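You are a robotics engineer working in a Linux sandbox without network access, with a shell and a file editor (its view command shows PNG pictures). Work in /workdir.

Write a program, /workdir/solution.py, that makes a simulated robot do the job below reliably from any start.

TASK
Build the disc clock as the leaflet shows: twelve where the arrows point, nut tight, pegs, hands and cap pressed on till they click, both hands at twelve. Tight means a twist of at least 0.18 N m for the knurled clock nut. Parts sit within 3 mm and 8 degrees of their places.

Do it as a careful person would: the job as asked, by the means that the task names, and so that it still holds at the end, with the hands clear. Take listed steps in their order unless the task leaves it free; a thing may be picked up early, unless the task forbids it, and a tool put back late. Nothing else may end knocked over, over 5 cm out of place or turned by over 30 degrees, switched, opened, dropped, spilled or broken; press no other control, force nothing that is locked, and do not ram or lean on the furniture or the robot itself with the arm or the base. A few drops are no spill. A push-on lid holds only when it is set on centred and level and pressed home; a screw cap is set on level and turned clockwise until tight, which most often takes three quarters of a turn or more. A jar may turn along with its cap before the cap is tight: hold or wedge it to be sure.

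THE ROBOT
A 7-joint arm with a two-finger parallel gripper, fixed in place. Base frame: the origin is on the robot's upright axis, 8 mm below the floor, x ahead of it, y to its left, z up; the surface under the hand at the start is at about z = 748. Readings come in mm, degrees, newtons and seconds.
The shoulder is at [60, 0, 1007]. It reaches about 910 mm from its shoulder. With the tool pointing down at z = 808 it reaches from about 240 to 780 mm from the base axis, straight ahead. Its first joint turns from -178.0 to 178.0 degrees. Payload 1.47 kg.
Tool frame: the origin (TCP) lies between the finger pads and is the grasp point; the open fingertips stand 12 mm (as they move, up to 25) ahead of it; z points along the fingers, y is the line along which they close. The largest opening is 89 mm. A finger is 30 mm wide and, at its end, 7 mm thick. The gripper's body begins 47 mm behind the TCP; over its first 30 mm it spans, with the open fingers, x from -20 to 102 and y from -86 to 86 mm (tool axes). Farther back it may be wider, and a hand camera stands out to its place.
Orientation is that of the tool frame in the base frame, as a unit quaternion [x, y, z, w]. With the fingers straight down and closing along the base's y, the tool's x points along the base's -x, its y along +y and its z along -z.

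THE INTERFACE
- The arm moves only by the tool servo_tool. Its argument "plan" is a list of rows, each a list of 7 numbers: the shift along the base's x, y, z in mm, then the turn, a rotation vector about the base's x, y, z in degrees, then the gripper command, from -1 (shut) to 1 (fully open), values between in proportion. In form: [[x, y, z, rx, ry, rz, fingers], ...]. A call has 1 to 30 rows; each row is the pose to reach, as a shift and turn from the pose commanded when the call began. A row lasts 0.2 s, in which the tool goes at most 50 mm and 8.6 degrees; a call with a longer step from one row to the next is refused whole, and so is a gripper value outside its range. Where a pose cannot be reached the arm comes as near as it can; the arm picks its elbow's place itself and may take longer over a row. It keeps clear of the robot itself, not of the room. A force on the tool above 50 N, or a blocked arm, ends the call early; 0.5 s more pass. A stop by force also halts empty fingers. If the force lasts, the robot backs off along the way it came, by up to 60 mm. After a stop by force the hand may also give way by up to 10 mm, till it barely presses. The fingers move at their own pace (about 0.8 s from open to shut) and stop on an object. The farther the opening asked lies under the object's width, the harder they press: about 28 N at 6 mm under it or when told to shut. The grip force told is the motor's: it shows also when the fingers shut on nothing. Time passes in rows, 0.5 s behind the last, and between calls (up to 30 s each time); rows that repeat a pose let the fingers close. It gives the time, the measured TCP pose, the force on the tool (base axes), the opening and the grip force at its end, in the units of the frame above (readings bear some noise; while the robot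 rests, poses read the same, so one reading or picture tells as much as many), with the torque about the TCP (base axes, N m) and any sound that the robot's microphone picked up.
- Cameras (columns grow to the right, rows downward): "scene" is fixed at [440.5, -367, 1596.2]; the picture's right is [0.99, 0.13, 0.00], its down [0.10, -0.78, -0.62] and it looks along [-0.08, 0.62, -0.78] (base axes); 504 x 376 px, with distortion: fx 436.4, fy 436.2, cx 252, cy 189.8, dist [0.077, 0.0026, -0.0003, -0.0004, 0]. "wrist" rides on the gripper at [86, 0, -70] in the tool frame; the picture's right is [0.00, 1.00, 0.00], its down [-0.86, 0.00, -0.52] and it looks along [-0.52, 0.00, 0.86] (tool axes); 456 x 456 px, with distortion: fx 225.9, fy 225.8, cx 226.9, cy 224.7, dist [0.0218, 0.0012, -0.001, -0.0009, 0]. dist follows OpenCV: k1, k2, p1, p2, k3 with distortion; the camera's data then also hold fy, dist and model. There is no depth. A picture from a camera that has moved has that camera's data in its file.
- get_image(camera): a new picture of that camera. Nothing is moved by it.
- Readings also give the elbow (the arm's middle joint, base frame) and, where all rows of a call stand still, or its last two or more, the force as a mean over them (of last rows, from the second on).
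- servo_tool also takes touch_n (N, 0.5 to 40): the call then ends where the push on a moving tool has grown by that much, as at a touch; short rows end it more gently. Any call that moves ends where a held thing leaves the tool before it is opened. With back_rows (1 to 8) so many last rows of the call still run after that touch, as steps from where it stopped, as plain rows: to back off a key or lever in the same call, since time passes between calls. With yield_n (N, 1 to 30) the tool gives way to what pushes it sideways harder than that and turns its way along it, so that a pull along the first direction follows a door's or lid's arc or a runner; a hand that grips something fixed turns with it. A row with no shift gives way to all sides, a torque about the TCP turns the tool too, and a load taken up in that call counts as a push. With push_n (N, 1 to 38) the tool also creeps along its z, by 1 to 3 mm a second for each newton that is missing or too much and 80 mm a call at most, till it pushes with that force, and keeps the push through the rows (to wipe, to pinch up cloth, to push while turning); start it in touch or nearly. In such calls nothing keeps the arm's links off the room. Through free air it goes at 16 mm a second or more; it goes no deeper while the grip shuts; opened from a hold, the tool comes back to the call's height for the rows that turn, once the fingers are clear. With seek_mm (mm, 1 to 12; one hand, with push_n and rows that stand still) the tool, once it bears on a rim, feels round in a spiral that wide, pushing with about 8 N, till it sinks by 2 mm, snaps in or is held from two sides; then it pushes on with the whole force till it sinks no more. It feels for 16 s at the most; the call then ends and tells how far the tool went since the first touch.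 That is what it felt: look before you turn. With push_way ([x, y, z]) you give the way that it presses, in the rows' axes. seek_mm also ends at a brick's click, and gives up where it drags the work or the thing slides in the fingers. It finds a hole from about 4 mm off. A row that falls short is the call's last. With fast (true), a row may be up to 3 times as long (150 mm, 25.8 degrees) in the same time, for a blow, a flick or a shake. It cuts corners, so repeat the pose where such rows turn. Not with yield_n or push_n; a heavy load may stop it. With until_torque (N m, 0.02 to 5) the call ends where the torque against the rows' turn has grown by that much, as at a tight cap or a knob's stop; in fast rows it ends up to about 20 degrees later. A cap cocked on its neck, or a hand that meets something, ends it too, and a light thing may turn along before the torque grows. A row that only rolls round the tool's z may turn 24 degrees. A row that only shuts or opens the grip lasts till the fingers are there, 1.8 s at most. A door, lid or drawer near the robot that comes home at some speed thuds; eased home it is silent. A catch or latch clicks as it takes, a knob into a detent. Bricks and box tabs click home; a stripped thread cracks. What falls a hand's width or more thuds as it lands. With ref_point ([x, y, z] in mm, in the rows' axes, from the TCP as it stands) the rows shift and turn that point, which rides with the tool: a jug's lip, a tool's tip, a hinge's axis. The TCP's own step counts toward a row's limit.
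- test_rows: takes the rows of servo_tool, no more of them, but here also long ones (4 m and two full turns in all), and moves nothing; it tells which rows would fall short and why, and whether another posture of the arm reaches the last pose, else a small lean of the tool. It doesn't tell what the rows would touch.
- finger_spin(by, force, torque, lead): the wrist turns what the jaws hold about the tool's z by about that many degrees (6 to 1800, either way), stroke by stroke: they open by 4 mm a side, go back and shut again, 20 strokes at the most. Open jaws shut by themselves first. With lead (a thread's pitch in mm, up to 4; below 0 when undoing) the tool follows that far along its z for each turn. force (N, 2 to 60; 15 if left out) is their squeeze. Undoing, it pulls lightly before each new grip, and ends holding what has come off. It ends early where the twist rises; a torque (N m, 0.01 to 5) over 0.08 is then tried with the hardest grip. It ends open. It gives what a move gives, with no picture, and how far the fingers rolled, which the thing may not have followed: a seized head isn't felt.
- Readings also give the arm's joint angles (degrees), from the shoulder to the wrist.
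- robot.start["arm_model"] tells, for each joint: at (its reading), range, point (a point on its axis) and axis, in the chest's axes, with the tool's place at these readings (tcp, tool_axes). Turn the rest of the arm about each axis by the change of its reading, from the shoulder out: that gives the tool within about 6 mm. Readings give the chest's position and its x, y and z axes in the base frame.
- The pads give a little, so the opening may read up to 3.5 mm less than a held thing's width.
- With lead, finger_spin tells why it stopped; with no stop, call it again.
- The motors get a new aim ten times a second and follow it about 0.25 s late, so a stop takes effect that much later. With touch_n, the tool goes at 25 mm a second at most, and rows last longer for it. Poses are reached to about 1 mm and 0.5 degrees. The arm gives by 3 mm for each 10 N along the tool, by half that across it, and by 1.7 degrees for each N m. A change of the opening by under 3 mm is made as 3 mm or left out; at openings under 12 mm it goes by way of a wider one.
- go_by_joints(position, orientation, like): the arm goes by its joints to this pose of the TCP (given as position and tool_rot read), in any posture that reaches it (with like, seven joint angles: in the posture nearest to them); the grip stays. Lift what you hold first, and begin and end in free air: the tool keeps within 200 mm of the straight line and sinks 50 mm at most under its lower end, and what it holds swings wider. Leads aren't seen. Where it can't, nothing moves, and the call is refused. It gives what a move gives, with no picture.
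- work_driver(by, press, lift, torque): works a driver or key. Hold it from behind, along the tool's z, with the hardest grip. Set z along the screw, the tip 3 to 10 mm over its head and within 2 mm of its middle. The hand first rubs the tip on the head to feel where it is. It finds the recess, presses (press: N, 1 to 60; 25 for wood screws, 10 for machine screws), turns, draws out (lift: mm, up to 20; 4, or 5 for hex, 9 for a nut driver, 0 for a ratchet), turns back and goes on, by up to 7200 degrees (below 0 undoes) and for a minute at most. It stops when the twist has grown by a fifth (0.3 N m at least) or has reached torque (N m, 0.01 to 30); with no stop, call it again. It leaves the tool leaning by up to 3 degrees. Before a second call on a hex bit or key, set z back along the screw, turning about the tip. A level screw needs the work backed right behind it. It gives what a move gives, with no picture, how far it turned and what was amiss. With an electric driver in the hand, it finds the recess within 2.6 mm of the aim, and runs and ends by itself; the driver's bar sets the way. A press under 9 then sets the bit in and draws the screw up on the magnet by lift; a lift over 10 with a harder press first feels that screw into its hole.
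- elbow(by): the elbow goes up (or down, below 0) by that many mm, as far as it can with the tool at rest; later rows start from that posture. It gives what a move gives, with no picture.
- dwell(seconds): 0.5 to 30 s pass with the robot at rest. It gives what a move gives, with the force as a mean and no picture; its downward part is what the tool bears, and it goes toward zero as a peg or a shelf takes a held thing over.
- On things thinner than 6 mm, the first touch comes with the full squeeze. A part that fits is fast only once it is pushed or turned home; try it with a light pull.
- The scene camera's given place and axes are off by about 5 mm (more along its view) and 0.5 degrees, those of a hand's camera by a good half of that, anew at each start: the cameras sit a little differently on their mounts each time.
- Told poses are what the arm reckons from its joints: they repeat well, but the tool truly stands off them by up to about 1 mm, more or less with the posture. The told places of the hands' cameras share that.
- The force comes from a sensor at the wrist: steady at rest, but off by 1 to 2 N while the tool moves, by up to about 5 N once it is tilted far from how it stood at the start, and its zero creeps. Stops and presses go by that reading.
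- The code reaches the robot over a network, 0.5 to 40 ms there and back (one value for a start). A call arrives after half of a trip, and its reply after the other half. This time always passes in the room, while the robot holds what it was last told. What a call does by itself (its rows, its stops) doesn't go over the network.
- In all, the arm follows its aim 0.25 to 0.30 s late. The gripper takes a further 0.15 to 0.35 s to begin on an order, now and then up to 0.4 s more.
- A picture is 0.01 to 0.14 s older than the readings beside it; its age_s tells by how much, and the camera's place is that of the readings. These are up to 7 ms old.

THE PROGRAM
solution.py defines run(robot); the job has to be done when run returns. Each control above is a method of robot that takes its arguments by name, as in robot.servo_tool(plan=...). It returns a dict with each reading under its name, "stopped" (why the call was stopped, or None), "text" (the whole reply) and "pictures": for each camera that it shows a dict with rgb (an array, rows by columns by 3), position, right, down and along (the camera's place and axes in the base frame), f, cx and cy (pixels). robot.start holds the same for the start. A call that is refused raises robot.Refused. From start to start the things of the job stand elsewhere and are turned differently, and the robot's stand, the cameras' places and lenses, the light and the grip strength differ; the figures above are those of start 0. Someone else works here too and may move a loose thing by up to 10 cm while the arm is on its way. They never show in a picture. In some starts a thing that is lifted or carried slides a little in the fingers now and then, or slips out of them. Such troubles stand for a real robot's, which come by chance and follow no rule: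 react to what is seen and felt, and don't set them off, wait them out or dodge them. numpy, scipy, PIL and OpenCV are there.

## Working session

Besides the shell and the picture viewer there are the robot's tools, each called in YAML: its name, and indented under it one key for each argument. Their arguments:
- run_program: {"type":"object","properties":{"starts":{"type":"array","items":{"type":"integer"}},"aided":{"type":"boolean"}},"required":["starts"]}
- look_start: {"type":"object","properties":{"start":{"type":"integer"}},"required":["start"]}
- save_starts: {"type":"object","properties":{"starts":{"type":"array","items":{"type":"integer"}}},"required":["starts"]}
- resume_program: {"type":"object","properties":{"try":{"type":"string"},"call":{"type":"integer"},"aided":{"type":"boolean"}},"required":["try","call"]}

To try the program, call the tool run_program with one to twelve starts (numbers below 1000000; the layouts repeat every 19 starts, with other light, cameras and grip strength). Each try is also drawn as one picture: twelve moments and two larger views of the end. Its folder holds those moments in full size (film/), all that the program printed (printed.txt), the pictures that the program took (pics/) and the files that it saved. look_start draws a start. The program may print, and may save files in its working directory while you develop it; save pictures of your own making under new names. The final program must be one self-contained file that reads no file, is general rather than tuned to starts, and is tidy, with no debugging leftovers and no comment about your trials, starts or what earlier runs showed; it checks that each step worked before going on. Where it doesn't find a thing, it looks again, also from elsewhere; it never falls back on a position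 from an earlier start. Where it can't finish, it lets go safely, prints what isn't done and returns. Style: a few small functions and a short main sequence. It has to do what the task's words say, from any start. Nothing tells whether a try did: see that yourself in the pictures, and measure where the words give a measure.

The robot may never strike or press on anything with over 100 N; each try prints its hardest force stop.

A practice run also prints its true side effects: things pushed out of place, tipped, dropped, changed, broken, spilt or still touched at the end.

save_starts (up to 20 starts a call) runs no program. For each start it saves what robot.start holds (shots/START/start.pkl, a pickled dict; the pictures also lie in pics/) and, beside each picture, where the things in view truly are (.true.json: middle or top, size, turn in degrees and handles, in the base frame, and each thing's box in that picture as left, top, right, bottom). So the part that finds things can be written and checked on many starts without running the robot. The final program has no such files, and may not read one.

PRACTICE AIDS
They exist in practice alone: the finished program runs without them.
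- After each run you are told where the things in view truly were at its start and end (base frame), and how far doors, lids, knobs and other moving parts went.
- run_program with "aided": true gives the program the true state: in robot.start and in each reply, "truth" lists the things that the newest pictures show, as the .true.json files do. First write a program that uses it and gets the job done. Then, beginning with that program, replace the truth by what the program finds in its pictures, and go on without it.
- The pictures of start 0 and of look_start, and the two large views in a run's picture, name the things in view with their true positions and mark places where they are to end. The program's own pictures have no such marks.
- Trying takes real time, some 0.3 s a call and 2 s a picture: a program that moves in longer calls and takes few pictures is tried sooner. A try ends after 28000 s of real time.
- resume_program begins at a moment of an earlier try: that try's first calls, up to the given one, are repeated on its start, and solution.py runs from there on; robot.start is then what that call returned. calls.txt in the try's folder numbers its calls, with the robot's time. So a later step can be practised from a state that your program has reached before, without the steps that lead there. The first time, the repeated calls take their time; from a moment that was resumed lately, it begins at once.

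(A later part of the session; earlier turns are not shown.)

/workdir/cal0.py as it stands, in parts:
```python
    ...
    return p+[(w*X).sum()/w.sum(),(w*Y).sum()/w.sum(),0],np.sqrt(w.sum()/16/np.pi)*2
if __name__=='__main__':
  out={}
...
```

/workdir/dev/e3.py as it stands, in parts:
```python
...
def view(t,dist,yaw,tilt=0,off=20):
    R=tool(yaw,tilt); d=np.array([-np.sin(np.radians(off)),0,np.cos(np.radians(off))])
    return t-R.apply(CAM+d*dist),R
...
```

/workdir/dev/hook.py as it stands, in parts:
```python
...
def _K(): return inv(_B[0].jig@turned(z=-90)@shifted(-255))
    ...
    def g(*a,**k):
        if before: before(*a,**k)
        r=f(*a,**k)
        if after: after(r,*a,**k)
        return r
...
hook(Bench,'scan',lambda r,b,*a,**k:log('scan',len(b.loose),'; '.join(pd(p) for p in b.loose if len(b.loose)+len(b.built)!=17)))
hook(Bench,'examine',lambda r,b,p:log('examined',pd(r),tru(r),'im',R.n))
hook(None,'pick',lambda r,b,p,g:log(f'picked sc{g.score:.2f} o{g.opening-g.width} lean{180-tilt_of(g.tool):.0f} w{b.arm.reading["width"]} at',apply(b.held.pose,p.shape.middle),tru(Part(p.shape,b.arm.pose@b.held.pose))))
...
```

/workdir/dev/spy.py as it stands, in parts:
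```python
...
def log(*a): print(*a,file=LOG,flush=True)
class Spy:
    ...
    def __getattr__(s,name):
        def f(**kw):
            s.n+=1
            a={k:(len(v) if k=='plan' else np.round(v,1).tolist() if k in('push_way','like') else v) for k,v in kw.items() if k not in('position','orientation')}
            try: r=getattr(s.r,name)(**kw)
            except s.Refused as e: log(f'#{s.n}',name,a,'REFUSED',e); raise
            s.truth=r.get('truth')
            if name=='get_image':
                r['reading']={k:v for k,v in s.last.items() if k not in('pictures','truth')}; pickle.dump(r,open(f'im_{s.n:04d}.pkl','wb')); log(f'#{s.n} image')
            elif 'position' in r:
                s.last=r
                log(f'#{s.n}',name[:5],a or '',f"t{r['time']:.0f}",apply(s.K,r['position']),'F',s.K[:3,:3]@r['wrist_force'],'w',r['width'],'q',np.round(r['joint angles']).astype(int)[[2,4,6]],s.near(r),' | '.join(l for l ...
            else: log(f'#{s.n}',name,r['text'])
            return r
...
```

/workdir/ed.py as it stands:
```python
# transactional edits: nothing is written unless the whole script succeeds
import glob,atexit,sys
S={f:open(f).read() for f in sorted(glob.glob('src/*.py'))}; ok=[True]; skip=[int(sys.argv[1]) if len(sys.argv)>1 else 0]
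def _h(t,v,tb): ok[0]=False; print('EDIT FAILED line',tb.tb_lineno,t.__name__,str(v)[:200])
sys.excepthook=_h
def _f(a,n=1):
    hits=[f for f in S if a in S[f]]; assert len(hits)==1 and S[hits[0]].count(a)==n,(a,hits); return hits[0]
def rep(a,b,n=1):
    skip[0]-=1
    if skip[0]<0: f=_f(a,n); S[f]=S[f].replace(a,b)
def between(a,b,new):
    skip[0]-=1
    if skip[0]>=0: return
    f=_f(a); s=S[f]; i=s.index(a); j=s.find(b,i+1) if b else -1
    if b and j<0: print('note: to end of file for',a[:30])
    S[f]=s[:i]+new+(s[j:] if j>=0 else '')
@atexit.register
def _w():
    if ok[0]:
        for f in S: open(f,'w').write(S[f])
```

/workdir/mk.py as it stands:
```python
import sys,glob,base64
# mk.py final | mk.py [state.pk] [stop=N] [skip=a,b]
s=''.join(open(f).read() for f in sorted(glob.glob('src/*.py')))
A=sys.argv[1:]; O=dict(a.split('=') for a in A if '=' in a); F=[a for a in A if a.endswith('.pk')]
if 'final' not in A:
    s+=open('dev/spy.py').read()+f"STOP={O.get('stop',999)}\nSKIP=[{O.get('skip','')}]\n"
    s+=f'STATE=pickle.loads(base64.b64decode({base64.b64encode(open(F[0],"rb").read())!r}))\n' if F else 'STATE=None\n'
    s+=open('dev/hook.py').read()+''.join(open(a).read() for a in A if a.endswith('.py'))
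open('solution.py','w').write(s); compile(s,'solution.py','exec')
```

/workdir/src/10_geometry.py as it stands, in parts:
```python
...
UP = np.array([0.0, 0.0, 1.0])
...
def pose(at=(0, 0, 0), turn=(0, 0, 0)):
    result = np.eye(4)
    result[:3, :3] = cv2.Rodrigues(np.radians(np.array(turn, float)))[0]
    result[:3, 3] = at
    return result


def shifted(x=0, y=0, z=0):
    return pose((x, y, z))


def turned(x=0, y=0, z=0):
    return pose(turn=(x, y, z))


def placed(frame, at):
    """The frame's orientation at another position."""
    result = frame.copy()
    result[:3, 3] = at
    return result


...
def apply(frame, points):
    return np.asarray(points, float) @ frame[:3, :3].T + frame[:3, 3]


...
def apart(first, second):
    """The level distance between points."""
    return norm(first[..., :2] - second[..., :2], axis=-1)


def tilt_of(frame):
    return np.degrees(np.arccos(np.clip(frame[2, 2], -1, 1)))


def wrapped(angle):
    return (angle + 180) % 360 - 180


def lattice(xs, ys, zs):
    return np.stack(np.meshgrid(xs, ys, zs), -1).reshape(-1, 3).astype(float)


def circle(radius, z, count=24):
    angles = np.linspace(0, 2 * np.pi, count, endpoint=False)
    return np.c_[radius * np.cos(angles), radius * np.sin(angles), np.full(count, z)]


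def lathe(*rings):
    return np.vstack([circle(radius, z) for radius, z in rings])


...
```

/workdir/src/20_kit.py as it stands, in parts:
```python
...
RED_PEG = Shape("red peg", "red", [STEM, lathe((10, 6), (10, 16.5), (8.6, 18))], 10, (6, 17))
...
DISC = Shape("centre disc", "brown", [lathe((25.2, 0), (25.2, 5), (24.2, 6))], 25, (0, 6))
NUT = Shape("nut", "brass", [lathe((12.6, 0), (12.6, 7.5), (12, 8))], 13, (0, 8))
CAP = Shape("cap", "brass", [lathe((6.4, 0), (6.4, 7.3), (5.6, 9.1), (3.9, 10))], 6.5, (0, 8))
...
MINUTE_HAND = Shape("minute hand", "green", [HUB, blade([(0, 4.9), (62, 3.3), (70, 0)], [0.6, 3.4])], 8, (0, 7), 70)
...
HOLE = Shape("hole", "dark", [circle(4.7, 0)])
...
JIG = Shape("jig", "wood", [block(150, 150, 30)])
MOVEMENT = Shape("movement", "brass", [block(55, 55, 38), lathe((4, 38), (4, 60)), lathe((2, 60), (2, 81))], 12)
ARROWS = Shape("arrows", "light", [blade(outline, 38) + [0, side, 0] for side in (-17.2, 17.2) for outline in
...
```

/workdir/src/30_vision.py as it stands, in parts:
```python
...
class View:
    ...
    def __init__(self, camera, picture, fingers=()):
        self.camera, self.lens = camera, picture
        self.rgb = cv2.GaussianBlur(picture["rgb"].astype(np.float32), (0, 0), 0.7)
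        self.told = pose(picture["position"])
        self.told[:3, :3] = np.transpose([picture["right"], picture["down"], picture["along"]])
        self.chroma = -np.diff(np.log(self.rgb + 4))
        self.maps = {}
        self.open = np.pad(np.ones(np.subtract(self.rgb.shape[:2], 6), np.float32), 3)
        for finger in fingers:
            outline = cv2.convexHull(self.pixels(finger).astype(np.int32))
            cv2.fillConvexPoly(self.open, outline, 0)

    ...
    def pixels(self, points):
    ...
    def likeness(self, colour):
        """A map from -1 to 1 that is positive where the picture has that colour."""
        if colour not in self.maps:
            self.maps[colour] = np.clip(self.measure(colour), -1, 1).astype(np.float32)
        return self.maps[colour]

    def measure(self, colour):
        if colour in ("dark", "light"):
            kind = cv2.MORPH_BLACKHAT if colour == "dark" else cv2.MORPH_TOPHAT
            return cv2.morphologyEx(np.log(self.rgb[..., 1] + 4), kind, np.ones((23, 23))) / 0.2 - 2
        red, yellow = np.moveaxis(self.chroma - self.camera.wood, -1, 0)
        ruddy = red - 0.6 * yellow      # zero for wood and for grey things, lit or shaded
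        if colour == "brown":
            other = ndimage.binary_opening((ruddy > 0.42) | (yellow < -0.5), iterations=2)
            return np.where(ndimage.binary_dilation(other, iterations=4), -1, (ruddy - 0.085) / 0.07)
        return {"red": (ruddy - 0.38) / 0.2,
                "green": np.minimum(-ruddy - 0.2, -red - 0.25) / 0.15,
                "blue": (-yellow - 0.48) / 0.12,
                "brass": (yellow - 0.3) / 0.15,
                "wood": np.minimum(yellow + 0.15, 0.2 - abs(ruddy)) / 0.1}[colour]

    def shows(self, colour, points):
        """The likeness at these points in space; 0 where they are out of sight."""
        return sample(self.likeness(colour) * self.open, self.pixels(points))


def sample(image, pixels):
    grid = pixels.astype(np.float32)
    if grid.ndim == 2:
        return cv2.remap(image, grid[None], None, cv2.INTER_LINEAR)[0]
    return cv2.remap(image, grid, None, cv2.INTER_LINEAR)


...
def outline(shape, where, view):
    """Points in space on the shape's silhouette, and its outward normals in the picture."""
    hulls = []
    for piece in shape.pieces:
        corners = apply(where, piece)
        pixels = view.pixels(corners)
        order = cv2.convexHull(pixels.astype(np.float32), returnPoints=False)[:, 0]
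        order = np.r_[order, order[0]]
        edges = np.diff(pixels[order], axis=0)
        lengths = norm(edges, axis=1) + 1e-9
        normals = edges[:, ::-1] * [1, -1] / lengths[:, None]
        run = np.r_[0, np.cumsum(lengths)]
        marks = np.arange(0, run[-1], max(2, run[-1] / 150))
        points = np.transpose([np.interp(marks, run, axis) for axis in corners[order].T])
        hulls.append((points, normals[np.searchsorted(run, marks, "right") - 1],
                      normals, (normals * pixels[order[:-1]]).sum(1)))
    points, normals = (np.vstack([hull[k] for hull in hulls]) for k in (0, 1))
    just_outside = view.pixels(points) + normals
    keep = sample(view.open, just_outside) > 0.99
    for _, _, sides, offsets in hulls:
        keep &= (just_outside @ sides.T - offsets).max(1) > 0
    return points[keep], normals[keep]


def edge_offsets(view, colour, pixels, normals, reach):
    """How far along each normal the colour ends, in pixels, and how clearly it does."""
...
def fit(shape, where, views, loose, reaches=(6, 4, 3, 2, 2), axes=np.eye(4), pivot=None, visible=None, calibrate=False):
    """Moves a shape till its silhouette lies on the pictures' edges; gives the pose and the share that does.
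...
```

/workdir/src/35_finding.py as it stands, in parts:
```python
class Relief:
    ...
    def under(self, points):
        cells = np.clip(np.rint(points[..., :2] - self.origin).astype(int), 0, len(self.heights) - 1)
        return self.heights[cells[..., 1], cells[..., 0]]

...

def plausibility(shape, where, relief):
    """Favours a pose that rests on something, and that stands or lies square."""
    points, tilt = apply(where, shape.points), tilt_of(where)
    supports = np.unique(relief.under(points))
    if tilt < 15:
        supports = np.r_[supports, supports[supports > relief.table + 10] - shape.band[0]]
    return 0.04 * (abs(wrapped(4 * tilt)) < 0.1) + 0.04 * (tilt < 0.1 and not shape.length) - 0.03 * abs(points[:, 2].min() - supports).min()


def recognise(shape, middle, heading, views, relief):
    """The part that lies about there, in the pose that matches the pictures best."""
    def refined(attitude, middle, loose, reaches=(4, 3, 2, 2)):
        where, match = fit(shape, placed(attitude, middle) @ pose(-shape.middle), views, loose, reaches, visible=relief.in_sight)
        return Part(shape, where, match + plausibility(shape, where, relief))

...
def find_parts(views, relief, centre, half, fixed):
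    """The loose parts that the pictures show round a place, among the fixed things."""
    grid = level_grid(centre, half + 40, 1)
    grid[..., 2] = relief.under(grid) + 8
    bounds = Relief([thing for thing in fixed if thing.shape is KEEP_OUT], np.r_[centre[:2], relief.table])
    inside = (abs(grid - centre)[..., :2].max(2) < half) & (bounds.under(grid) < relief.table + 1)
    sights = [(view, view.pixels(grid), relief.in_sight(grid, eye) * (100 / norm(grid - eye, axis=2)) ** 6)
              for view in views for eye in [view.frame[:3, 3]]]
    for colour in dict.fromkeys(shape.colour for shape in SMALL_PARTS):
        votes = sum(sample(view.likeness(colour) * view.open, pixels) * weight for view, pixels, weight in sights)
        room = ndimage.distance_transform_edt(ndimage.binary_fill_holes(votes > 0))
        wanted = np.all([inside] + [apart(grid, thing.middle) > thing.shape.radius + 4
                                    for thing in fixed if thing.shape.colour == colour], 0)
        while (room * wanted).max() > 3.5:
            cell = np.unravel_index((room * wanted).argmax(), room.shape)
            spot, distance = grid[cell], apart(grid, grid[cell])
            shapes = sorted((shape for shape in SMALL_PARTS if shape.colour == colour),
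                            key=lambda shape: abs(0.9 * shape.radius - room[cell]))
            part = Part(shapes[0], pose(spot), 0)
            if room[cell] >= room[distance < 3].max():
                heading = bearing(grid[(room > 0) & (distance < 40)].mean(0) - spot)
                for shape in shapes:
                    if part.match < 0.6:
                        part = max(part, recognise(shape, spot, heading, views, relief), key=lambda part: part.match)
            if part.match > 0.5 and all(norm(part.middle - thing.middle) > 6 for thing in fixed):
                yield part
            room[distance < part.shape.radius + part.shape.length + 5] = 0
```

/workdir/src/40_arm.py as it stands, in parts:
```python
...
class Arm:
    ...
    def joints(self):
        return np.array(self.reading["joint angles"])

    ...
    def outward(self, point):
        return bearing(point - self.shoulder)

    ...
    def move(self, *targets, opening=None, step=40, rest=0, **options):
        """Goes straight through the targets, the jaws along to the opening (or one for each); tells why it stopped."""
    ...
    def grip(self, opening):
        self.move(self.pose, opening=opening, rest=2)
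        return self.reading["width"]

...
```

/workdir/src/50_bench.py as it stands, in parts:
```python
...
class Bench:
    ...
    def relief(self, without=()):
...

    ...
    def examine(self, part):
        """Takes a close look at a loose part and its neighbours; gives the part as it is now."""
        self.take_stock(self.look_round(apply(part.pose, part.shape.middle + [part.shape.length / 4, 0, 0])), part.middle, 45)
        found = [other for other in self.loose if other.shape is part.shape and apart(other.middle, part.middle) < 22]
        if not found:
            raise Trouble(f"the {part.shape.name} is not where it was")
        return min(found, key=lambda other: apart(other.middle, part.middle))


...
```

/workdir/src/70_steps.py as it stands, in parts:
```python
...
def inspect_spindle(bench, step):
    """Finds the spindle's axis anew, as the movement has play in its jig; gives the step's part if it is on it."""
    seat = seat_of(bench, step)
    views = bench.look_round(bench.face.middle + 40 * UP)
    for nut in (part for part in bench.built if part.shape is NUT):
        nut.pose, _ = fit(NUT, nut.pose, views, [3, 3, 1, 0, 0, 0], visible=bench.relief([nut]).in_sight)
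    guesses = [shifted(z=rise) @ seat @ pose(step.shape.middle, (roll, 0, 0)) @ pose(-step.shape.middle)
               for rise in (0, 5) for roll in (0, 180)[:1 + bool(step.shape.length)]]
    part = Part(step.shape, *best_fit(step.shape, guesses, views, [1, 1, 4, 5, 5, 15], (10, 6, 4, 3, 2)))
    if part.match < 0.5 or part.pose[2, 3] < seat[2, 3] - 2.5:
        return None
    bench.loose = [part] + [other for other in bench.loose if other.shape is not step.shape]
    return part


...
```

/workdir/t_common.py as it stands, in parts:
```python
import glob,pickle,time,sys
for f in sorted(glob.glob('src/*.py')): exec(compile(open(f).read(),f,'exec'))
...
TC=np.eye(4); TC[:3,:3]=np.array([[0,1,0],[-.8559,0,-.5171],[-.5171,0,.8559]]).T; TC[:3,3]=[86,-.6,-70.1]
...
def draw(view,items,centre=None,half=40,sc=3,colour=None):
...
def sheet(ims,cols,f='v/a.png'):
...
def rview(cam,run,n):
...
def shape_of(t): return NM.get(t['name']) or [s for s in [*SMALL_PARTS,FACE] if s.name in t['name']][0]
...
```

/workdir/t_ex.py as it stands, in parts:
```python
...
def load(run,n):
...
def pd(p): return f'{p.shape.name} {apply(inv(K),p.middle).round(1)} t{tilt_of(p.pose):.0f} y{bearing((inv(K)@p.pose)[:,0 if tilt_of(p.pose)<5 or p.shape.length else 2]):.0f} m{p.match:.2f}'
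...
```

View /workdir/v/a.png

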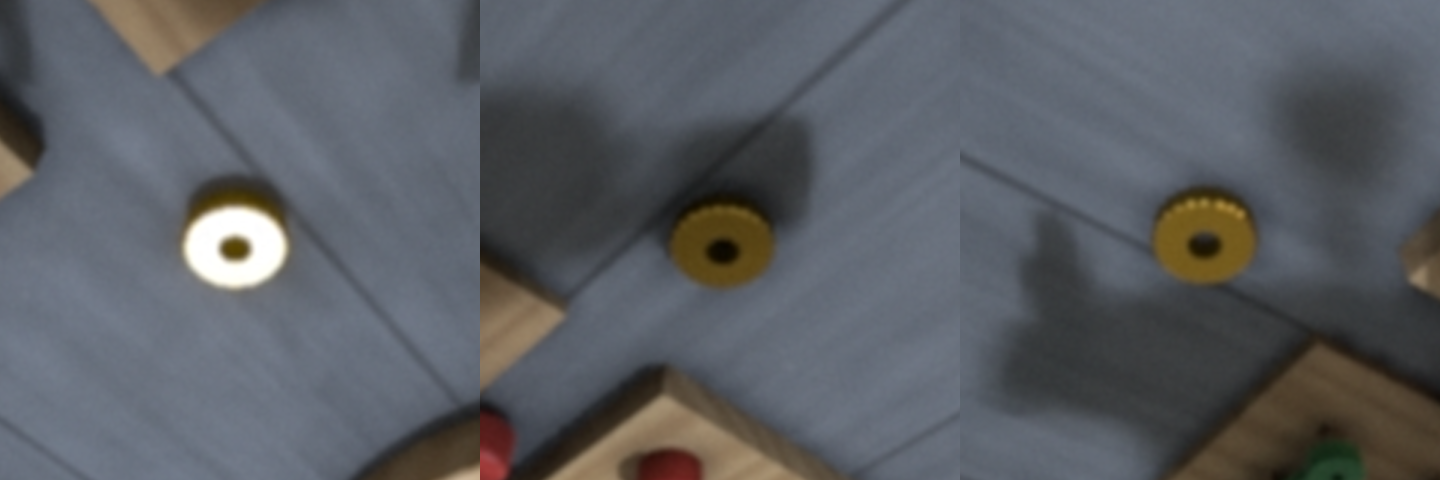

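```bash
cd /workdir && cat > /tmp/a.py <<'E'
exec(open('t_ex.py').read())
for d in sorted(glob.glob('runs/025*')+glob.glob('runs/030*')):
    fs=sorted(glob.glob(d+'/im_*.pkl')); run=d[5:]
    try: b,K=load(run,int(fs[-1][-8:-4]))
    except Exception as e: continue
    pts=apply(K,lattice(range(-100,700,3),range(-190,130,3),10)); mx=[]; 
    for f in fs[:70]:
        v=rview(b.camera,run,int(f[-8:-4])); g=sample(v.rgb[...,1],v.pixels(pts)); g=g[g>0]
        if len(g)>2000: mx.append((np.percentile(g,99),(g>240).sum()))
    mx=np.array(mx); print(run,np.sort(mx[:,0])[-3:].round(),(mx[:,1]>5).sum(),mx[:,1].max(),end='; ')
b,K=load('030_start40',147); c=apply(K,[644,21,4]); vs=[rview(b.camera,'030_start40',n) for n in (147,149,151)]
p=recognise(NUT,c,0,vs,b.relief(b.loose)); print(pd(p))
for v in vs:
    u=v.pixels(c).astype(int); print(v.rgb[u[1]-22:u[1]-6:2,u[0]].astype(int).tolist())
E
python /tmp/a.py
```

```text
025_start21 [214. 220. 223.] 0 1.0; 025_start22 [184. 188. 199.] 4 43.0; 025_start24 [198. 199. 208.] 4 44.0; 025_start25 [195. 202. 208.] 3 45.0; 025_start26 [173. 176. 178.] 2 40.0; 025_start27 [183. 184. 193.] 2 29.0; 025_start29 [232. 238. 243.] 6 469.0; 025_start30 [208. 208. 218.] 0 4.0; 025_start32 [180. 183. 187.] 2 41.0; 025_start33 [184. 186. 191.] 2 40.0; 025_start35 [190. 191. 202.] 4 46.0; 025_start37 [208. 209. 210.] 1 36.0; 030_start38 [186. 189. 191.] 3 44.0; 030_start40 [223. 226. 236.] 6 116.0; 030_start44 [224. 224. 225.] 7 44.0; 030_start48 [191. 197. 199.] 2 43.0; nut [643.6  20.    4.3] t0 y64 m0.44
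[[94, 99, 107], [76, 79, 84], [57, 55, 54], [55, 48, 36], [59, 49, 16], [77, 61, 12], [125, 108, 68], [226, 218, 200]]
[[39, 41, 43], [41, 43, 45], [37, 39, 40], [31, 32, 33], [24, 22, 19], [24, 18, 5], [48, 36, 8], [90, 72, 27]]
[[84, 91, 100], [78, 84, 93], [72, 76, 83], [58, 56, 49], [54, 44, 18], [91, 74, 26], [128, 105, 41], [118, 92, 29]]
```

```bash
cd /workdir && cat > t_reg.py <<'E'
# t_reg.py run-prefix... : replays every examine of the runs against the truth
exec(open('t_ex.py').read()); import re, multiprocessing as mp
_rec=recognise; ALL=[]
def recognise(*a): p=_rec(*a); ALL.append(p); return p
def groups(run):
    ims=[]
    for l in open(f'runs/{run}/log.txt'):
        m=re.match(r'#(\d+) image',l)
        if m: ims.append(int(m[1]))
        elif l.startswith('examined') or 'is not where it was' in l and 'face' not in l: yield ims[-3:]
def centre(p): return apply(p.pose,(p.shape.corners.min(0)+p.shape.corners.max(0))/2)
def work(run):
    global K; out=[]; seen=[]
    for ns in groups(run):
        b,K=load(run,ns[0]); vs=[rview(b.camera,run,n) for n in ns]; rel=b.relief(b.loose)
        T=[v.told@inv(TC) for v in vs]; c=np.mean([apply(t,[86-107,0,-70+119]) for t in T],0); c[2]=rel.under(c)+6
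        if any(apart(c,s)<6 for s in seen[-1:]): continue
        seen.append(c); ALL.clear(); found=list(find_parts(vs,rel,c,45,b.fixtures+b.built))
        TT={tuple(t['centre']):t for v in vs for t in v.r.get('truth') or []}
        TT=[t for t in TT.values() if 'face' not in t['name'] and all(norm(centre(p)-t['centre'])>6 for p in b.built)]
        for t in TT:
            if apart(c,np.array(t['centre']))>30: continue
            F=[p for p in found if p.shape is shape_of(t) and norm(centre(p)-t['centre'])<12]
            if not F: out.append(('MISS',shape_of(t).name,0,0,f'{run} {ns} {apply(inv(K),t["centre"]).round()} t{t["tilt"]}')); continue
            p=min(F,key=lambda p:norm(centre(p)-t['centre'])); e=norm(centre(p)-t['centre'])
            out.append(('BAD' if e>2.5 or abs(tilt_of(p.pose)-t['tilt'])>8 or p.match<.6 else 'ok',p.shape.name,p.match,e,f'{run} {ns} {pd(p)} true t{t["tilt"]} e{e:.1f}'))
        for p in ALL:
            if TT and p.match>.35 and not any(shape_of(t) is p.shape and norm(centre(p)-t['centre'])<12 for t in TT) and p.shape not in(CAP,MINUTE_HAND): out.append(('FALSE'+'!'*(p in found),p.shape.name,p.match,0,f'{run} {ns} {pd(p)}'))
    return out
if __name__=='__main__':
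    O=sum(mp.Pool(2).map(work,[d[5:] for a in sys.argv[1:] for d in sorted(glob.glob(f'runs/{a}*'))],1),[])
    for o in O:
        if o[0]!='ok': print(o[0],o[1][:3],re.sub(' +',' ',o[4]))
    for n in sorted({o[1] for o in O}):
        A=np.array([o[2:4] for o in O if o[1]==n and o[0] in('ok','BAD')])
        if len(A): print(n,len(A),'match',A[:,0].min().round(2),np.median(A[:,0]).round(2),'err',A[:,1].mean().round(2),end='; ')
E
sed -i 's/^import glob,pickle,time,sys/import os; os.environ["OMP_NUM_THREADS"]=os.environ["OPENBLAS_NUM_THREADS"]="1"\nimport glob,pickle,time,sys/' t_common.py; time python t_reg.py 022 025 030
```

```text
MISS nut 022_start1 [110, 112, 116] [449. 56. 15.] t28
BAD nut 025_start21 [135, 137, 139] nut [650.6 21.9 12.9] t90 y12 m0.56 true t90 e1.4
BAD nut 025_start29 [115, 117, 121] nut [435.4 53.8 17.3] t0 y-132 m0.54 true t0 e0.5
BAD bro 025_start29 [316, 318, 320] brown peg [255.3 -83.9 69.2] t0 y139 m0.53 true t0 e0.5
BAD nut 025_start32 [119, 123, 125] nut [434.5 54.8 17.8] t0 y61 m0.59 true t0 e0.9
BAD nut 025_start33 [115, 117, 121] nut [435. 53.9 17.3] t0 y74 m0.58 true t0 e0.8
BAD red 025_start33 [431, 433, 435] red peg [317.4 -29.2 52.6] t0 y-166 m0.88 true t180 e4.9
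BAD bro 030_start38 [533, 535, 537] brown peg [251.2 -83. 68.7] t0 y15 m0.53 true t1 e0.8
MISS bro 030_start38 [605, 607, 611] [295. 56. 55.] t180
MISS nut 030_start40 [147, 149, 151] [643. 20. 4.] t0
BAD bro 030_start44 [420, 422, 424] brown peg [251.5 -82.9 69. ] t0 y-138 m0.56 true t0 e0.9
BAD bro 030_start44 [543, 545, 547] brown peg [251.8 -83.4 69.1] t0 y-45 m0.55 true t0 e0.8
BAD bro 030_start48 [403, 405, 407] brown peg [253.5 -83.4 69. ] t0 y82 m0.53 true t0 e1.0
brown peg 34 match 0.53 0.79 err 0.86; centre disc 13 match 0.69 0.79 err 0.9; hour hand 1 match 0.8 0.8 err 1.01; nut 14 match 0.54 0.65 err 0.92; red peg 39 match 0.73 0.92 err 0.84; 
real	0m20.640s
user	0m39.705s
sys	0m0.519s
```

```bash
cd /workdir && cat > t_res.py <<'E'
exec(open('t_ex.py').read())
ims=[]
for a in sys.argv[1:]:
    run,name,xyz,ns=a.split(':'); ns=list(map(int,ns.split(','))); sh=globals()[name]
    b,K=load(run,ns[0]); c=apply(K,list(map(float,xyz.split(',')))); vs=[rview(b.camera,run,n) for n in ns]; rel=b.relief(b.loose)
    p=recognise(sh,c,0,vs,rel); print(pd(p))
    for v in vs:
        pts,nr=outline(sh,p.pose,v); px=v.pixels(pts); off,cl=edge_offsets(v,sh.colour,px,nr,2); print('  ',len(pts),'clar',cl.mean().round(2),'off',np.percentile(off,[10,50,90]).round(1),end='')
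        sc=4; im=cv2.resize(v.lens['rgb'][:,:,::-1],None,fx=sc,fy=sc,interpolation=cv2.INTER_CUBIC); im=(255*(im/255.)**.7).astype('u1')
        for u,w,k in zip(px,px+off[:,None]*nr,cl):
            cv2.circle(im,tuple(int(round(a)) for a in (u+.5)*sc-.5),1,(255,255,0),-1); cv2.circle(im,tuple(int(round(a)) for a in (w+.5)*sc-.5),1,(0,0,255) if k>.5 else (0,0,0),-1)
        u=v.pixels(c)*sc; ims.append(cv2.getRectSubPix(im,(210,210),(int(u[0]),int(u[1]))))
    print()
sheet(ims,6)
E
python t_res.py 025_start29:NUT:435,54,17:115,117,121 022_start1:NUT:449,56,15:110,112,116 030_start38:BROWN_PEG:295,56,53:605,607,611 025_start33:RED_PEG:317,-29,53:431,433,435
```

```text
nut [435.4  53.8  17.3] t0 y93 m0.55
   57 clar 1.0 off [-0.7 -0.1  1.2]   56 clar 1.0 off [-0.8  0.3  1.3]   57 clar 0.37 off [-4.8 -2.8  2.1]
nut [449.6  53.7  18.3] t0 y-66 m0.33
   56 clar 1.0 off [-0.6  0.1  1. ]   56 clar 0.0 off [-4.7 -3.7 -2.8]   55 clar 0.0 off [-4.8 -3.3 -2.8]
brown peg [293.7  55.8  51.7] t180 y-168 m0.50
   42 clar 0.79 off [-2.2 -0.8  0.2]   39 clar 0.83 off [-2.3 -0.8 -0.1]   40 clar 0.6 off [-2.8 -1.2  0.2]
red peg [317.4 -29.2  52.6] t0 y-166 m0.88
   47 clar 0.97 off [-0.8 -0.2  0.1]   47 clar 1.0 off [-0.6 -0.3  0.6]   47 clar 1.0 off [-0.6 -0.2 -0.1]
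```

View /workdir/v/a.png

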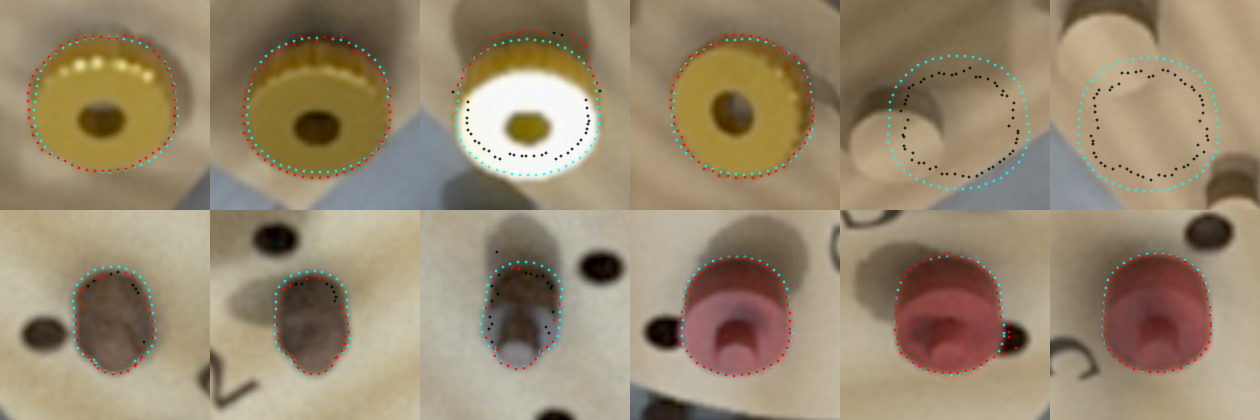

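```bash
cd /workdir && cat > e4.py <<'E'
from ed import *
between('    def measure(self, colour):','    def shows(','''    def measure(self, colour):
        if colour in ("dark", "light"):
            kind = cv2.MORPH_BLACKHAT if colour == "dark" else cv2.MORPH_TOPHAT
            return cv2.morphologyEx(self.shade, kind, np.ones((23, 23))) / 0.2 - 2
        red, yellow = np.moveaxis(self.chroma - self.camera.wood, -1, 0)
        ruddy = red - 0.6 * yellow      # zero for wood and for grey things, lit or shaded
        if colour == "fringe":          # the blurred edges of red and blue things look brown
            return ndimage.binary_dilation(ndimage.binary_opening((ruddy > 0.42) | (yellow < -0.5), iterations=2), iterations=4)
        if colour == "brown":
            return np.where(self.likeness("fringe"), -1, (ruddy - 0.085) / 0.07)
        if colour == "brass":
            glare = ndimage.binary_dilation(self.rgb[..., 1] > 247, iterations=3)
            return np.where(glare, 1, (yellow - 0.3) / 0.15)
        return {"red": (ruddy - 0.38) / 0.2,
                "green": np.minimum(-ruddy - 0.2, -red - 0.25) / 0.15,
                "blue": (-yellow - 0.48) / 0.12,
                "wood": np.minimum(yellow + 0.15, 0.2 - abs(ruddy)) / 0.1}[colour]

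''')
rep('''        self.chroma = -np.diff(np.log(self.rgb + 4))
''','''        self.shade, self.chroma = np.log(self.rgb[..., 1] + 4), -np.diff(np.log(self.rgb + 4))
''')
rep('''    keep = sample(view.open, just_outside) > 0.99
''','''    keep = sample(view.open, just_outside) > 0.99
    if shape.colour == "brown":
        keep &= sample(view.likeness("fringe"), just_outside) < 0.5
''')
rep('lathe((12.6, 0), (12.6, 7.5), (12, 8))','lathe((13, 0), (13, 7.5), (12.4, 8))')
E
python e4.py; python t_reg.py 022 025 030; cat > /tmp/a.py <<'E'
exec(open('t_reg.py').read().split("if __name__")[0])
R={}
for run in [d[5:] for a in ('022','025','030') for d in sorted(glob.glob(f'runs/{a}*'))]:
    for ns in groups(run):
        b,K=load(run,ns[0]); vs=[rview(b.camera,run,n) for n in ns]; c=np.mean([apply(v.told@inv(TC),[86-107,0,-70+119]) for v in vs],0)
        for t in vs[0].r['truth']:
            if 'peg' in t['name'] and apart(c,np.array(t['centre']))<60 and abs(t['tilt']-90)>85:
                top=np.array(t['centre'])+(9 if t['tilt']<90 else 3)*UP
                sp=[np.std(sample(v.shade,v.pixels(top+lathe((2,0),(4,0),(6,0))*(1 if 'red' in t['name'] else .6)))) for v in vs]
                R.setdefault((t['name'],t['tilt']>90),[]).append(np.median(sp))
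for k in R: print(k,len(R[k]),np.percentile(R[k],[0,10,50,90,100]).round(3).tolist())
E
python /tmp/a.py
```

```text
MISS nut 022_start1 [110, 112, 116] [449. 56. 15.] t28
MISS nut 025_start21 [135, 137, 139] [652. 21. 14.] t90
BAD nut 025_start29 [115, 117, 121] nut [435.3 53.9 17.4] t0 y-56 m0.55 true t0 e0.5
BAD red 025_start33 [431, 433, 435] red peg [317.4 -29.2 52.6] t0 y-166 m0.88 true t180 e4.9
MISS bro 030_start38 [605, 607, 611] [295. 56. 55.] t180
BAD nut 030_start40 [147, 149, 151] nut [643.7 19.3 4.2] t0 y-50 m0.51 true t0 e0.8
brown peg 34 match 0.68 0.85 err 0.87; centre disc 13 match 0.69 0.79 err 0.9; hour hand 1 match 0.8 0.8 err 1.01; nut 14 match 0.51 0.72 err 0.85; red peg 39 match 0.73 0.92 err 0.84; ('small brown peg', False) 39 [0.037, 0.047, 0.068, 0.085, 0.09]
('large red peg', False) 74 [0.033, 0.046, 0.063, 0.169, 0.211]
('large red peg', True) 3 [0.256, 0.259, 0.274, 0.36, 0.381]
('small brown peg', True) 1 [0.158, 0.158, 0.158, 0.158, 0.158]
```

```bash
cd /workdir && sed -i 's/append(np.median(sp))/append(np.min(sp))/' /tmp/a.py && python /tmp/a.py; cat > e4.py <<'E'
from ed import *
rep('if part.match > 0.5 and all(','if part.match > 0.38 and all(')
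rep('if part.match < 0.5 or part.pose[2, 3]','if part.match < 0.38 or part.pose[2, 3]')
between('def plausibility(','def recognise(','''def plausibility(shape, where, views, relief):
    """Favours a pose that rests on something, and that stands or lies square."""
    points, tilt = apply(where, shape.points), tilt_of(where)
    supports = np.unique(relief.under(points))
    merit = 0.04 * (abs(wrapped(4 * tilt)) < 0.1) + 0.04 * (tilt < 0.1 and not shape.length)
    if tilt < 15:
        supports = np.r_[supports, supports[supports > relief.table + 10] - shape.band[0]]
    if tilt < 30 and shape is RED_PEG:      # upside down it has the same outline, but its stem shows within that
        top = apply(where, lathe((2, 18), (4, 18), (6, 18)))
        merit -= 2 * max(min(sample(view.shade, view.pixels(top)).std() for view in views) - 0.1, 0)
    return merit - 0.03 * abs(points[:, 2].min() - supports).min()


''')
rep('plausibility(shape, where, relief))','plausibility(shape, where, views, relief))')
E
python e4.py; python t_reg.py 022 025 030; bash TF | grep -E 'EXTRA|MISS|^1;'
```

```text
('small brown peg', False) 39 [0.024, 0.033, 0.045, 0.066, 0.07]
('large red peg', False) 74 [0.024, 0.033, 0.048, 0.116, 0.167]
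('large red peg', True) 3 [0.161, 0.17, 0.205, 0.259, 0.272]
('small brown peg', True) 1 [0.114, 0.114, 0.114, 0.114, 0.114]
MISS nut 022_start1 [110, 112, 116] [449. 56. 15.] t28
BAD nut 025_start21 [135, 137, 139] nut [651. 22.8 13.1] t90 y-174 m0.45 true t90 e1.7
BAD nut 025_start29 [115, 117, 121] nut [435.3 53.9 17.4] t0 y-56 m0.55 true t0 e0.5
BAD bro 030_start38 [605, 607, 611] brown peg [293.7 55.8 51.7] t180 y164 m0.49 true t180 e1.1
BAD nut 030_start40 [147, 149, 151] nut [643.7 19.3 4.2] t0 y-50 m0.51 true t0 e0.8
brown peg 35 match 0.49 0.85 err 0.87; centre disc 13 match 0.69 0.79 err 0.9; hour hand 1 match 0.8 0.8 err 1.01; nut 15 match 0.45 0.71 err 0.91; red peg 39 match 0.73 0.92 err 0.73; 3 5s min 0.75 EXTRA cap [483  75  12] t90 m0.80; 
9 4s min 0.72 ; MISSED long green minute hand [570.  95.  17.]
11 6s min 0.74 EXTRA nut [ 186 -331    8] t33 m0.62; EXTRA nut [ 166 -318    9] t35 m0.60; ; EXTRA cap [ 204 -349    7] t29 m0.52; EXTRA cap [243   8  45] t90 m0.41; EXTRA nut [242  -5  49] t118 m0.45; 
17 4s min 0.80 BAD brown peg [ 636 -155   10] t54 m0.80 true t90 e4.0; ; EXTRA cap [274   6  46] t121 m0.44; 
1;2;3;?cap t90 0.73;4;5;6;7;8;9;10;11;BADnut t25/36 e5.5 0.77;?min t137 0.77;12;13;BADred t175/0 e6.1 0.90;?min t10 0.90;14;BADhou t28/38 e1.5 0.81;15;BADhou t42/54 e0.9 0.80;16;17;BADhou t30/39 e1.3 0.85;18;BADred t140/43 e7.9 0.74;BADred t90/90 e3.1 0.81;BADhou t36/46 e1.2 0.77;19;
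```

```bash
cd /workdir && cat > e4.py <<'E'
from ed import *
rep('''            return np.where(glare, 1, (yellow - 0.3) / 0.15)
''','''            glare &= ndimage.binary_dilation(ndimage.binary_opening(yellow > 0.5), iterations=20)
            return np.where(glare, 1, (yellow - 0.3) / 0.15)
''')
E
python e4.py; python t_reg.py 022 025 030 | grep nut; bash TF | grep -E 'EXTRA|MISS'; cat dev/y2.py; ls runs/030_start48/*.pk | tail -2
```

```text
MISS nut 022_start1 [110, 112, 116] [449. 56. 15.] t28
BAD nut 025_start21 [135, 137, 139] nut [651. 22.8 13.1] t90 y-174 m0.45 true t90 e1.7
BAD nut 025_start29 [115, 117, 121] nut [435.3 53.9 17.4] t0 y-56 m0.55 true t0 e0.5
BAD nut 030_start40 [147, 149, 151] nut [643.7 19.3 4.2] t0 y-50 m0.51 true t0 e0.8
brown peg 35 match 0.49 0.85 err 0.87; centre disc 13 match 0.69 0.79 err 0.9; hour hand 1 match 0.8 0.8 err 1.01; nut 15 match 0.45 0.71 err 0.91; red peg 39 match 0.73 0.92 err 0.73; 
3 4s min 0.75 EXTRA cap [483  75  12] t90 m0.80; 
9 4s min 0.72 ; MISSED long green minute hand [570.  95.  17.]
11 5s min 0.74 ; EXTRA cap [241   7  46] t56 m0.44; 
def pp(a,f,n=6,y=1):
    a.move(a.pose,rest=n,push_n=f,push_way=[0,0,-1],**(dict(yield_n=y) if y else {}))
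def build(b):
    a=b.arm; a.opening=0; w=round(a.reading['width'])
    a.move(shifted(z=-6)@a.pose,step=1,touch_n=2)
    for f,mode in ((4,0),(7,0),(7,1),(7,2),(8,0),(8,3),(8,3)):
        pp(a,f); pp(a,1)
        if mode==0: a.move(shifted(z=1)@a.pose,rest=2)
        if mode==1: a.move(a.pose,rest=6,yield_n=1)
        if mode==2: pp(a,1)
        a.grip(w+8); a.call('dwell',seconds=2); a.grip(0)
    for f in (13,15,17,19):
        pp(a,f,4); pp(a,1)
        if a.clicks: break
    a.grip(w+8)
runs/030_start48/state_0343.pk
runs/030_start48/state_0378.pk
```

```bash
cd /workdir && sed -i 's/lathe((2, 60), (2, 81))\], 12)/lathe((2, 60), (2, 81))], 22)/' src/20_kit.py && cat > dev/y3.py <<'E'
def way(a,k=.4): w=-k*turned(z=a.outward(a.pose[:3,3]))[:3,0]-UP; return (w/norm(w)).round(3).tolist()
def over(a,xy): return placed(a.pose,[*xy[:2],a.pose[2,3]])
def sp(a,xy,f,n=5,k=.4): a.move(over(a,xy),rest=n,push_n=f,push_way=way(a,k))
def build(b):
    a=b.arm; a.opening=0; K=inv(_K()); hole=apply(K,[296.1,73.2,81])
    a.move(placed(a.pose,hole),step=6,rest=2); a.move(over(a,hole),rest=2)
    a.move(shifted(z=-7)@a.pose,step=1,touch_n=2)
    for f in (5,8,10,12,14,16,18):
        sp(a,hole,f)
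        if a.clicked or apply(_K(),a.pose[:3,3])[2]<71.5: break
    sp(a,hole,6); sp(a,hole,1); a.grip(22); a.move(shifted(z=40)@a.pose); a.grip(0)
    D=[]
    for p in ((255,55,46),(255,-55,46),(655,100,0),(100,-130,0)):
        T=placed(a.pose,apply(K,p)+30*UP); a.move(placed(T,[*T[:2,3],a.pose[2,3]]),T,step=20,rest=3); a.move(shifted(z=-9)@T,step=1,touch_n=2)
        for dz in (-2,-6,-6,6,6):
            q0=a.reading; a.move(shifted(z=dz)@a.pose,step=1,rest=4); 
        a.move(a.pose,rest=8,push_n=3,push_way=[0,0,-1])
        for d in ((0,0,-8),(0,0,-8),(-2,0,0),(2,0,0),(0,0,8),(0,0,8)):
            q0=a.reading; a.move(pose(d)@a.pose,step=1,rest=4); q=a.reading
            log('C',d,'dp',np.subtract(q['position'],q0['position']),'dF',np.subtract(q['wrist_force'],q0['wrist_force']),'at',a.pose[:3,3]-a.shoulder); D.append((d,q0['position'],q0['wrist_force'],q['position'],q['wrist_force'],q['joint angles']))
        a.move(shifted(z=100-p[2])@a.pose,step=10,rest=2)
    pickle.dump(D,open('comp.pkl','wb'))
E
python mk.py runs/030_start48/state_0378.pk dev/y3.py
```

```text
(no output)
```

resume_program:
  try: "030_start48"
  call: 416
  aided: true

```text
start 48: the program ran to its end; ended at 1001 s after 76 calls; force stops 2, the hardest at 52 N; side effects: none; picture: runs/031_start48/film.png
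truly, at the start (base frame, mm): clock face middle [438.0, 202.0, 765.0], turned -85.0 degrees; brown centre disc middle [588.0, -228.0, 750.0], turned -90.0 degrees; small brown peg middle [330.0, -89.0, 740.0], turned 150.0 degrees; small brown peg middle [294.0, -143.0, 740.0], turned -152.0 degrees; small brown peg middle [290.0, -281.0, 740.0], turned 10.0 degrees; small brown peg middle [330.0, -458.0, 740.0], turned -44.0 degrees; small brown peg middle [398.0, -228.0, 747.0], turned -85.0 degrees; small brown peg middle [402.0, -278.0, 747.0], turned -85.0 degrees; small brown peg middle [406.0, -328.0, 747.0], turned -85.0 degrees; small brown peg middle [569.0, -430.0, 740.0], turned -23.0 degrees; large red peg middle [447.0, -224.0, 747.0], turned -85.0 degrees; large red peg middle [490.0, -264.0, 742.0], turned -40.0 degrees; large red peg middle [456.0, -323.0, 747.0], turned -85.0 degrees; large red peg middle [494.0, -366.0, 742.0], turned -109.0 degrees; knurled clock nut middle [527.0, -227.0, 751.0], turned -85.0 degrees; short blue hour hand middle [584.0, -328.0, 742.0], turned -87.0 degrees
truly, at the end (base frame, mm): clock face middle [459.0, -52.0, 771.0], turned -86.0 degrees; brown centre disc middle [459.0, -53.0, 781.0], turned 52.0 degrees; small brown peg middle [536.0, -89.0, 785.0], turned -109.0 degrees; small brown peg middle [294.0, -143.0, 740.0], turned -152.0 degrees; small brown peg middle [290.0, -281.0, 740.0], turned 10.0 degrees; small brown peg middle [330.0, -458.0, 740.0], turned -44.0 degrees; small brown peg middle [398.0, -228.0, 747.0], turned -85.0 degrees; small brown peg middle [402.0, -278.0, 747.0], turned -85.0 degrees; small brown peg middle [406.0, -328.0, 747.0], turned -85.0 degrees; small brown peg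 middle [567.0, -432.0, 740.0], turned -112.0 degrees; large red peg middle [542.0, -47.0, 781.0], turned -96.0 degrees; large red peg middle [465.0, -135.0, 781.0], turned -160.0 degrees; large red peg middle [377.0, -58.0, 781.0], turned -45.0 degrees; large red peg middle [454.0, 30.0, 781.0], turned -100.0 degrees; knurled clock nut middle [459.0, -52.0, 788.0], turned -74.0 degrees; short blue hour hand middle [584.0, -328.0, 742.0], turned -87.0 degrees
```

```bash
cd /workdir && ./P 031_start48 379 394; grep '^C' runs/031_start48/log.txt | sed 's/  */ /g'; grep 'passed its' runs/031_start48/log.txt | cut -c1-100
```

```text
#379 {5} [295.7 73.2 80.4] F [0.6 -0.9 -0] w 13.9 <[295.9 73.2 58.1] t0/0> 
#380 {3} [295.8 73.1 80.4] F [0.5 -0.8 -0.1] w 13.9 <[295.9 73.2 58.1] t0/0> 
#381 {8, t2} [296 72.4 78.5] F [0.9 -0.6 0.1] w 13.9 <[295.9 73.2 57.1] t2/0> TOUCH4
#382 {6, p5, push_way: [-0.4, 0.1, -0.9]} [295.9 72.6 76] F [1.2 -1.8 5.3] w 13.9 <[295.9 73.2 54.1] t1/0> 
#383 {6, p8, push_way: [-0.4, 0.1, -0.9]} [295.7 72.7 75.1] F [0.4 -4.1 10.4] w 13.9 <[295.9 73.2 53.1] t1/0> 
#384 {6, p10, push_way: [-0.4, 0.1, -0.9]} [296.1 73.3 74.6] F [0.8 -4.2 11.4] w 13.9 <[295.9 73.2 53.1] t4/1> 
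#385 {6, p12, push_way: [-0.4, 0.1, -0.9]} [296 73.7 72.5] F [1.8 -2.2 13.6] w 13.9 <[296 74.2 52.1] t8/1> 
#386 {6, p14, push_way: [-0.4, 0.1, -0.9]} [296 73.7 72] F [1.6 0.1 14.1] w 13.9 <[296 74.2 52.1] t9/1> 
#387 {6, p16, push_way: [-0.4, 0.1, -0.9]} [296.3 73.5 71.5] F [1.3 1.5 17] w 13.5 <[296 74.2 52.1] t9/1> 
#388 {6, p18, push_way: [-0.4, 0.1, -0.9]} [296.3 73.5 71.5] F [2.5 0.9 18.9] w 13.5 <[296 74.2 52.1] t9/1> 
#389 {6, p6, push_way: [-0.4, 0.1, -0.9]} [296.5 73.2 71.6] F [3.2 3 4.3] w 13.5 <[296.9 73.2 52.1] t9/1> 
#390 {6, p1, push_way: [-0.4, 0.1, -0.9]} [296.8 72.8 72.7] F [3.5 2.1 0.5] w 13.5 <[296.9 73.2 53.1] t10/1> 
#391 {3} [296.8 72.8 72.7] F [0.8 -0.8 0.2] w 21.4 <[296.9 73.2 53.1] t10/1> 
#392 {2} [295.5 71.3 111.7] F [0.4 -0.8 -0.5] w 21.4 <[296.9 73.2 53.1] t10/0> 
#393 {3} [295.5 71.5 111.9] F [0.3 -0.7 -0.3] w 0.0 <[296.9 73.2 53.1] t10/0> 
#394 {8} [254.6 54.6 75.8] F [0.8 -0.8 -0.2] w 0.0 <[255.6 82.6 49.1] t0/0> 
C (0, 0, -8) dp [ 0.5 0. -0.4] dF [-6.2 0.6 14.6] at [ 454.4 -47.6 -204.8]
C (0, 0, -8) dp [-0.1 0. 0. ] dF [-8. 0.8 16.9] at [ 454.3 -47.6 -204.8]
C (-2, 0, 0) dp [-0.1 0.1 0. ] dF [ 4. -1.3 -2.1] at [ 454.2 -47.5 -204.8]
C (2, 0, 0) dp [0.2 0. 0. ] dF [-3.9 1.3 2.2] at [ 454.4 -47.5 -204.8]
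C (0, 0, 8) dp [-0.1 0. 0. ] dF [ 7.7 -0.7 -16.8] at [ 454.3 -47.5 -204.8]
C (0, 0, 8) dp [-0.3 -0.1 0.4] dF [ 5.8 -0.6 -14. ] at [ 454. -47.6 -204.4]
C (0, 0, -8) dp [ 0. 0. -0.3] dF [-8. -1. 17.1] at [ 344.6 -57.9 -204.9]
C (0, 0, -8) dp [ 0.1 0. -0.1] dF [-6.5 1.7 19. ] at [ 344.7 -57.9 -205. ]
C (-2, 0, 0) dp [0. 0. 0.] dF [ 2. 0.1 -1. ] at [ 344.7 -57.9 -205. ]
C (2, 0, 0) dp [0. 0. 0.] dF [-2. -0.2 1. ] at [ 344.7 -57.9 -205. ]
C (0, 0, 8) dp [-0.1 0. 0.1] dF [ 8.4 -1.4 -19.9] at [ 344.6 -57.9 -204.9]
C (0, 0, 8) dp [-0.4 0.3 0.3] dF [ 6. 0.9 -16.2] at [ 344.2 -57.6 -204.6]
C (0, 0, -8) dp [ 0.1 0. -0.1] dF [-5.6 5. 11.4] at [ 532. -443.1 -250.1]
C (0, 0, -8) dp [0.1 0. 0. ] dF [-4.8 3.3 10.9] at [ 532.1 -443.1 -250.1]
C (-2, 0, 0) dp [-0.1 0. 0. ] dF [ 2.1 -0.8 -0.8] at [ 532. -443.1 -250.1]
C (2, 0, 0) dp [0.1 0. 0. ] dF [-2. 0.7 0.8] at [ 532.1 -443.1 -250.1]
C (0, 0, 8) dp [0. 0. 0.] dF [ 5.3 -4.4 -10.2] at [ 532.1 -443.1 -250.1]
C (0, 0, 8) dp [-0.1 0. 0.1] dF [ 5.2 -4.7 -11.3] at [ 532. -443.1 -250. ]
C (0, 0, -8) dp [ 0.1 0.2 -1. ] dF [-6.3 -2.3 19.5] at [ 256.3 90.6 -250. ]
C (0, 0, -8) dp [1.3 0.2 0.4] dF [ 7.3 2.4 -19.5] at [ 257.6 90.8 -249.6]
C (-2, 0, 0) dp [-2.2 -0.3 -0.4] dF [-1. 0.2 -0.2] at [ 255.4 90.5 -250. ]
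C (2, 0, 0) dp [1. 0.1 0.3] dF [ 0.1 0.2 -0.1] at [ 256.4 90.6 -249.7]
C (0, 0, 8) dp [0.9 0. 7.7] dF [ 0.2 -0.5 0.5] at [ 257.3 90.6 -242. ]
C (0, 0, 8) dp [0. 0.1 7.7] dF [ 0. 0.2 -0.7] at [ 257.3 90.7 -234.3]
#444 servo {'plan': 11} t973 [ 100.8 -129.3   25.7] F [ 0.8 -0.4  0.2] w 0.0 q [19  7 28]  stops so 
#449 servo {'plan': 13} t987 [ 100.5 -128.4   25.6] F [ 0.5  0.4 -0. ] w 0.0 q [19  7 28]  stops so 
```

```bash
cd /workdir; cat > t_hole.py <<'E'
exec(open('t_ex.py').read()); import re
ims=[]
for run in [d[5:] for a in sys.argv[1:] for d in sorted(glob.glob(f'runs/{a}*'))]:
    L=open(f'runs/{run}/log.txt').read().split('\n'); o=[]
    for i,l in enumerate(L):
        m=re.match(r"=== mount \[\('.*', (\d+)\)",l)
        if m: hour=int(m[1])
        if re.match(r' fit \w+ hole',l):
            n=int(re.match(r'#(\d+)',L[i-1])[1]); b,K=load(run,n); v=rview(b.camera,run,n)
            seat=b.face.pose@turned(z=-30*hour)@shifted(83,0,15); h,m=fit(HOLE,seat,[v],[3,3,0,0,0,0],(12,8,5,3,2))
            d=apply(inv(seat),h[:3,3]); o.append(f'{hour}@{n}:{d[0]:.1f},{d[1]:.1f} m{m:.2f}')
            im=draw(v,[(HOLE,h)],h[:3,3],30,3); cv2.putText(im,f'{run[-2:]}/{n}',(3,14),0,.5,(0,255,0),1); ims.append((255*(im/255.)**.6).astype('u1'))
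    print(run,*o)
sheet(ims,8)
E
python t_hole.py 030
```

```text
030_start38 12@238:-0.1,0.1 m0.94 3@285:-0.3,-0.9 m0.92 6@342:-0.0,-3.1 m0.91 6@392:0.1,-2.7 m0.87 9@438:0.2,0.8 m0.89 1@586:-0.4,3.0 m0.88
030_start40
030_start44 12@216:-0.2,0.1 m0.96 3@241:-0.7,-0.6 m0.90 3@289:-0.5,-2.5 m0.90 6@340:-0.3,-0.7 m0.97 9@374:0.8,2.4 m0.93 1@433:-0.1,2.2 m0.86
030_start48 12@195:0.0,-0.0 m0.96 3@230:0.0,-0.0 m0.90 3@286:-0.1,-2.0 m0.92 6@322:0.0,-1.1 m0.91 9@359:0.1,1.1 m0.92 1@416:0.0,2.1 m0.84
```

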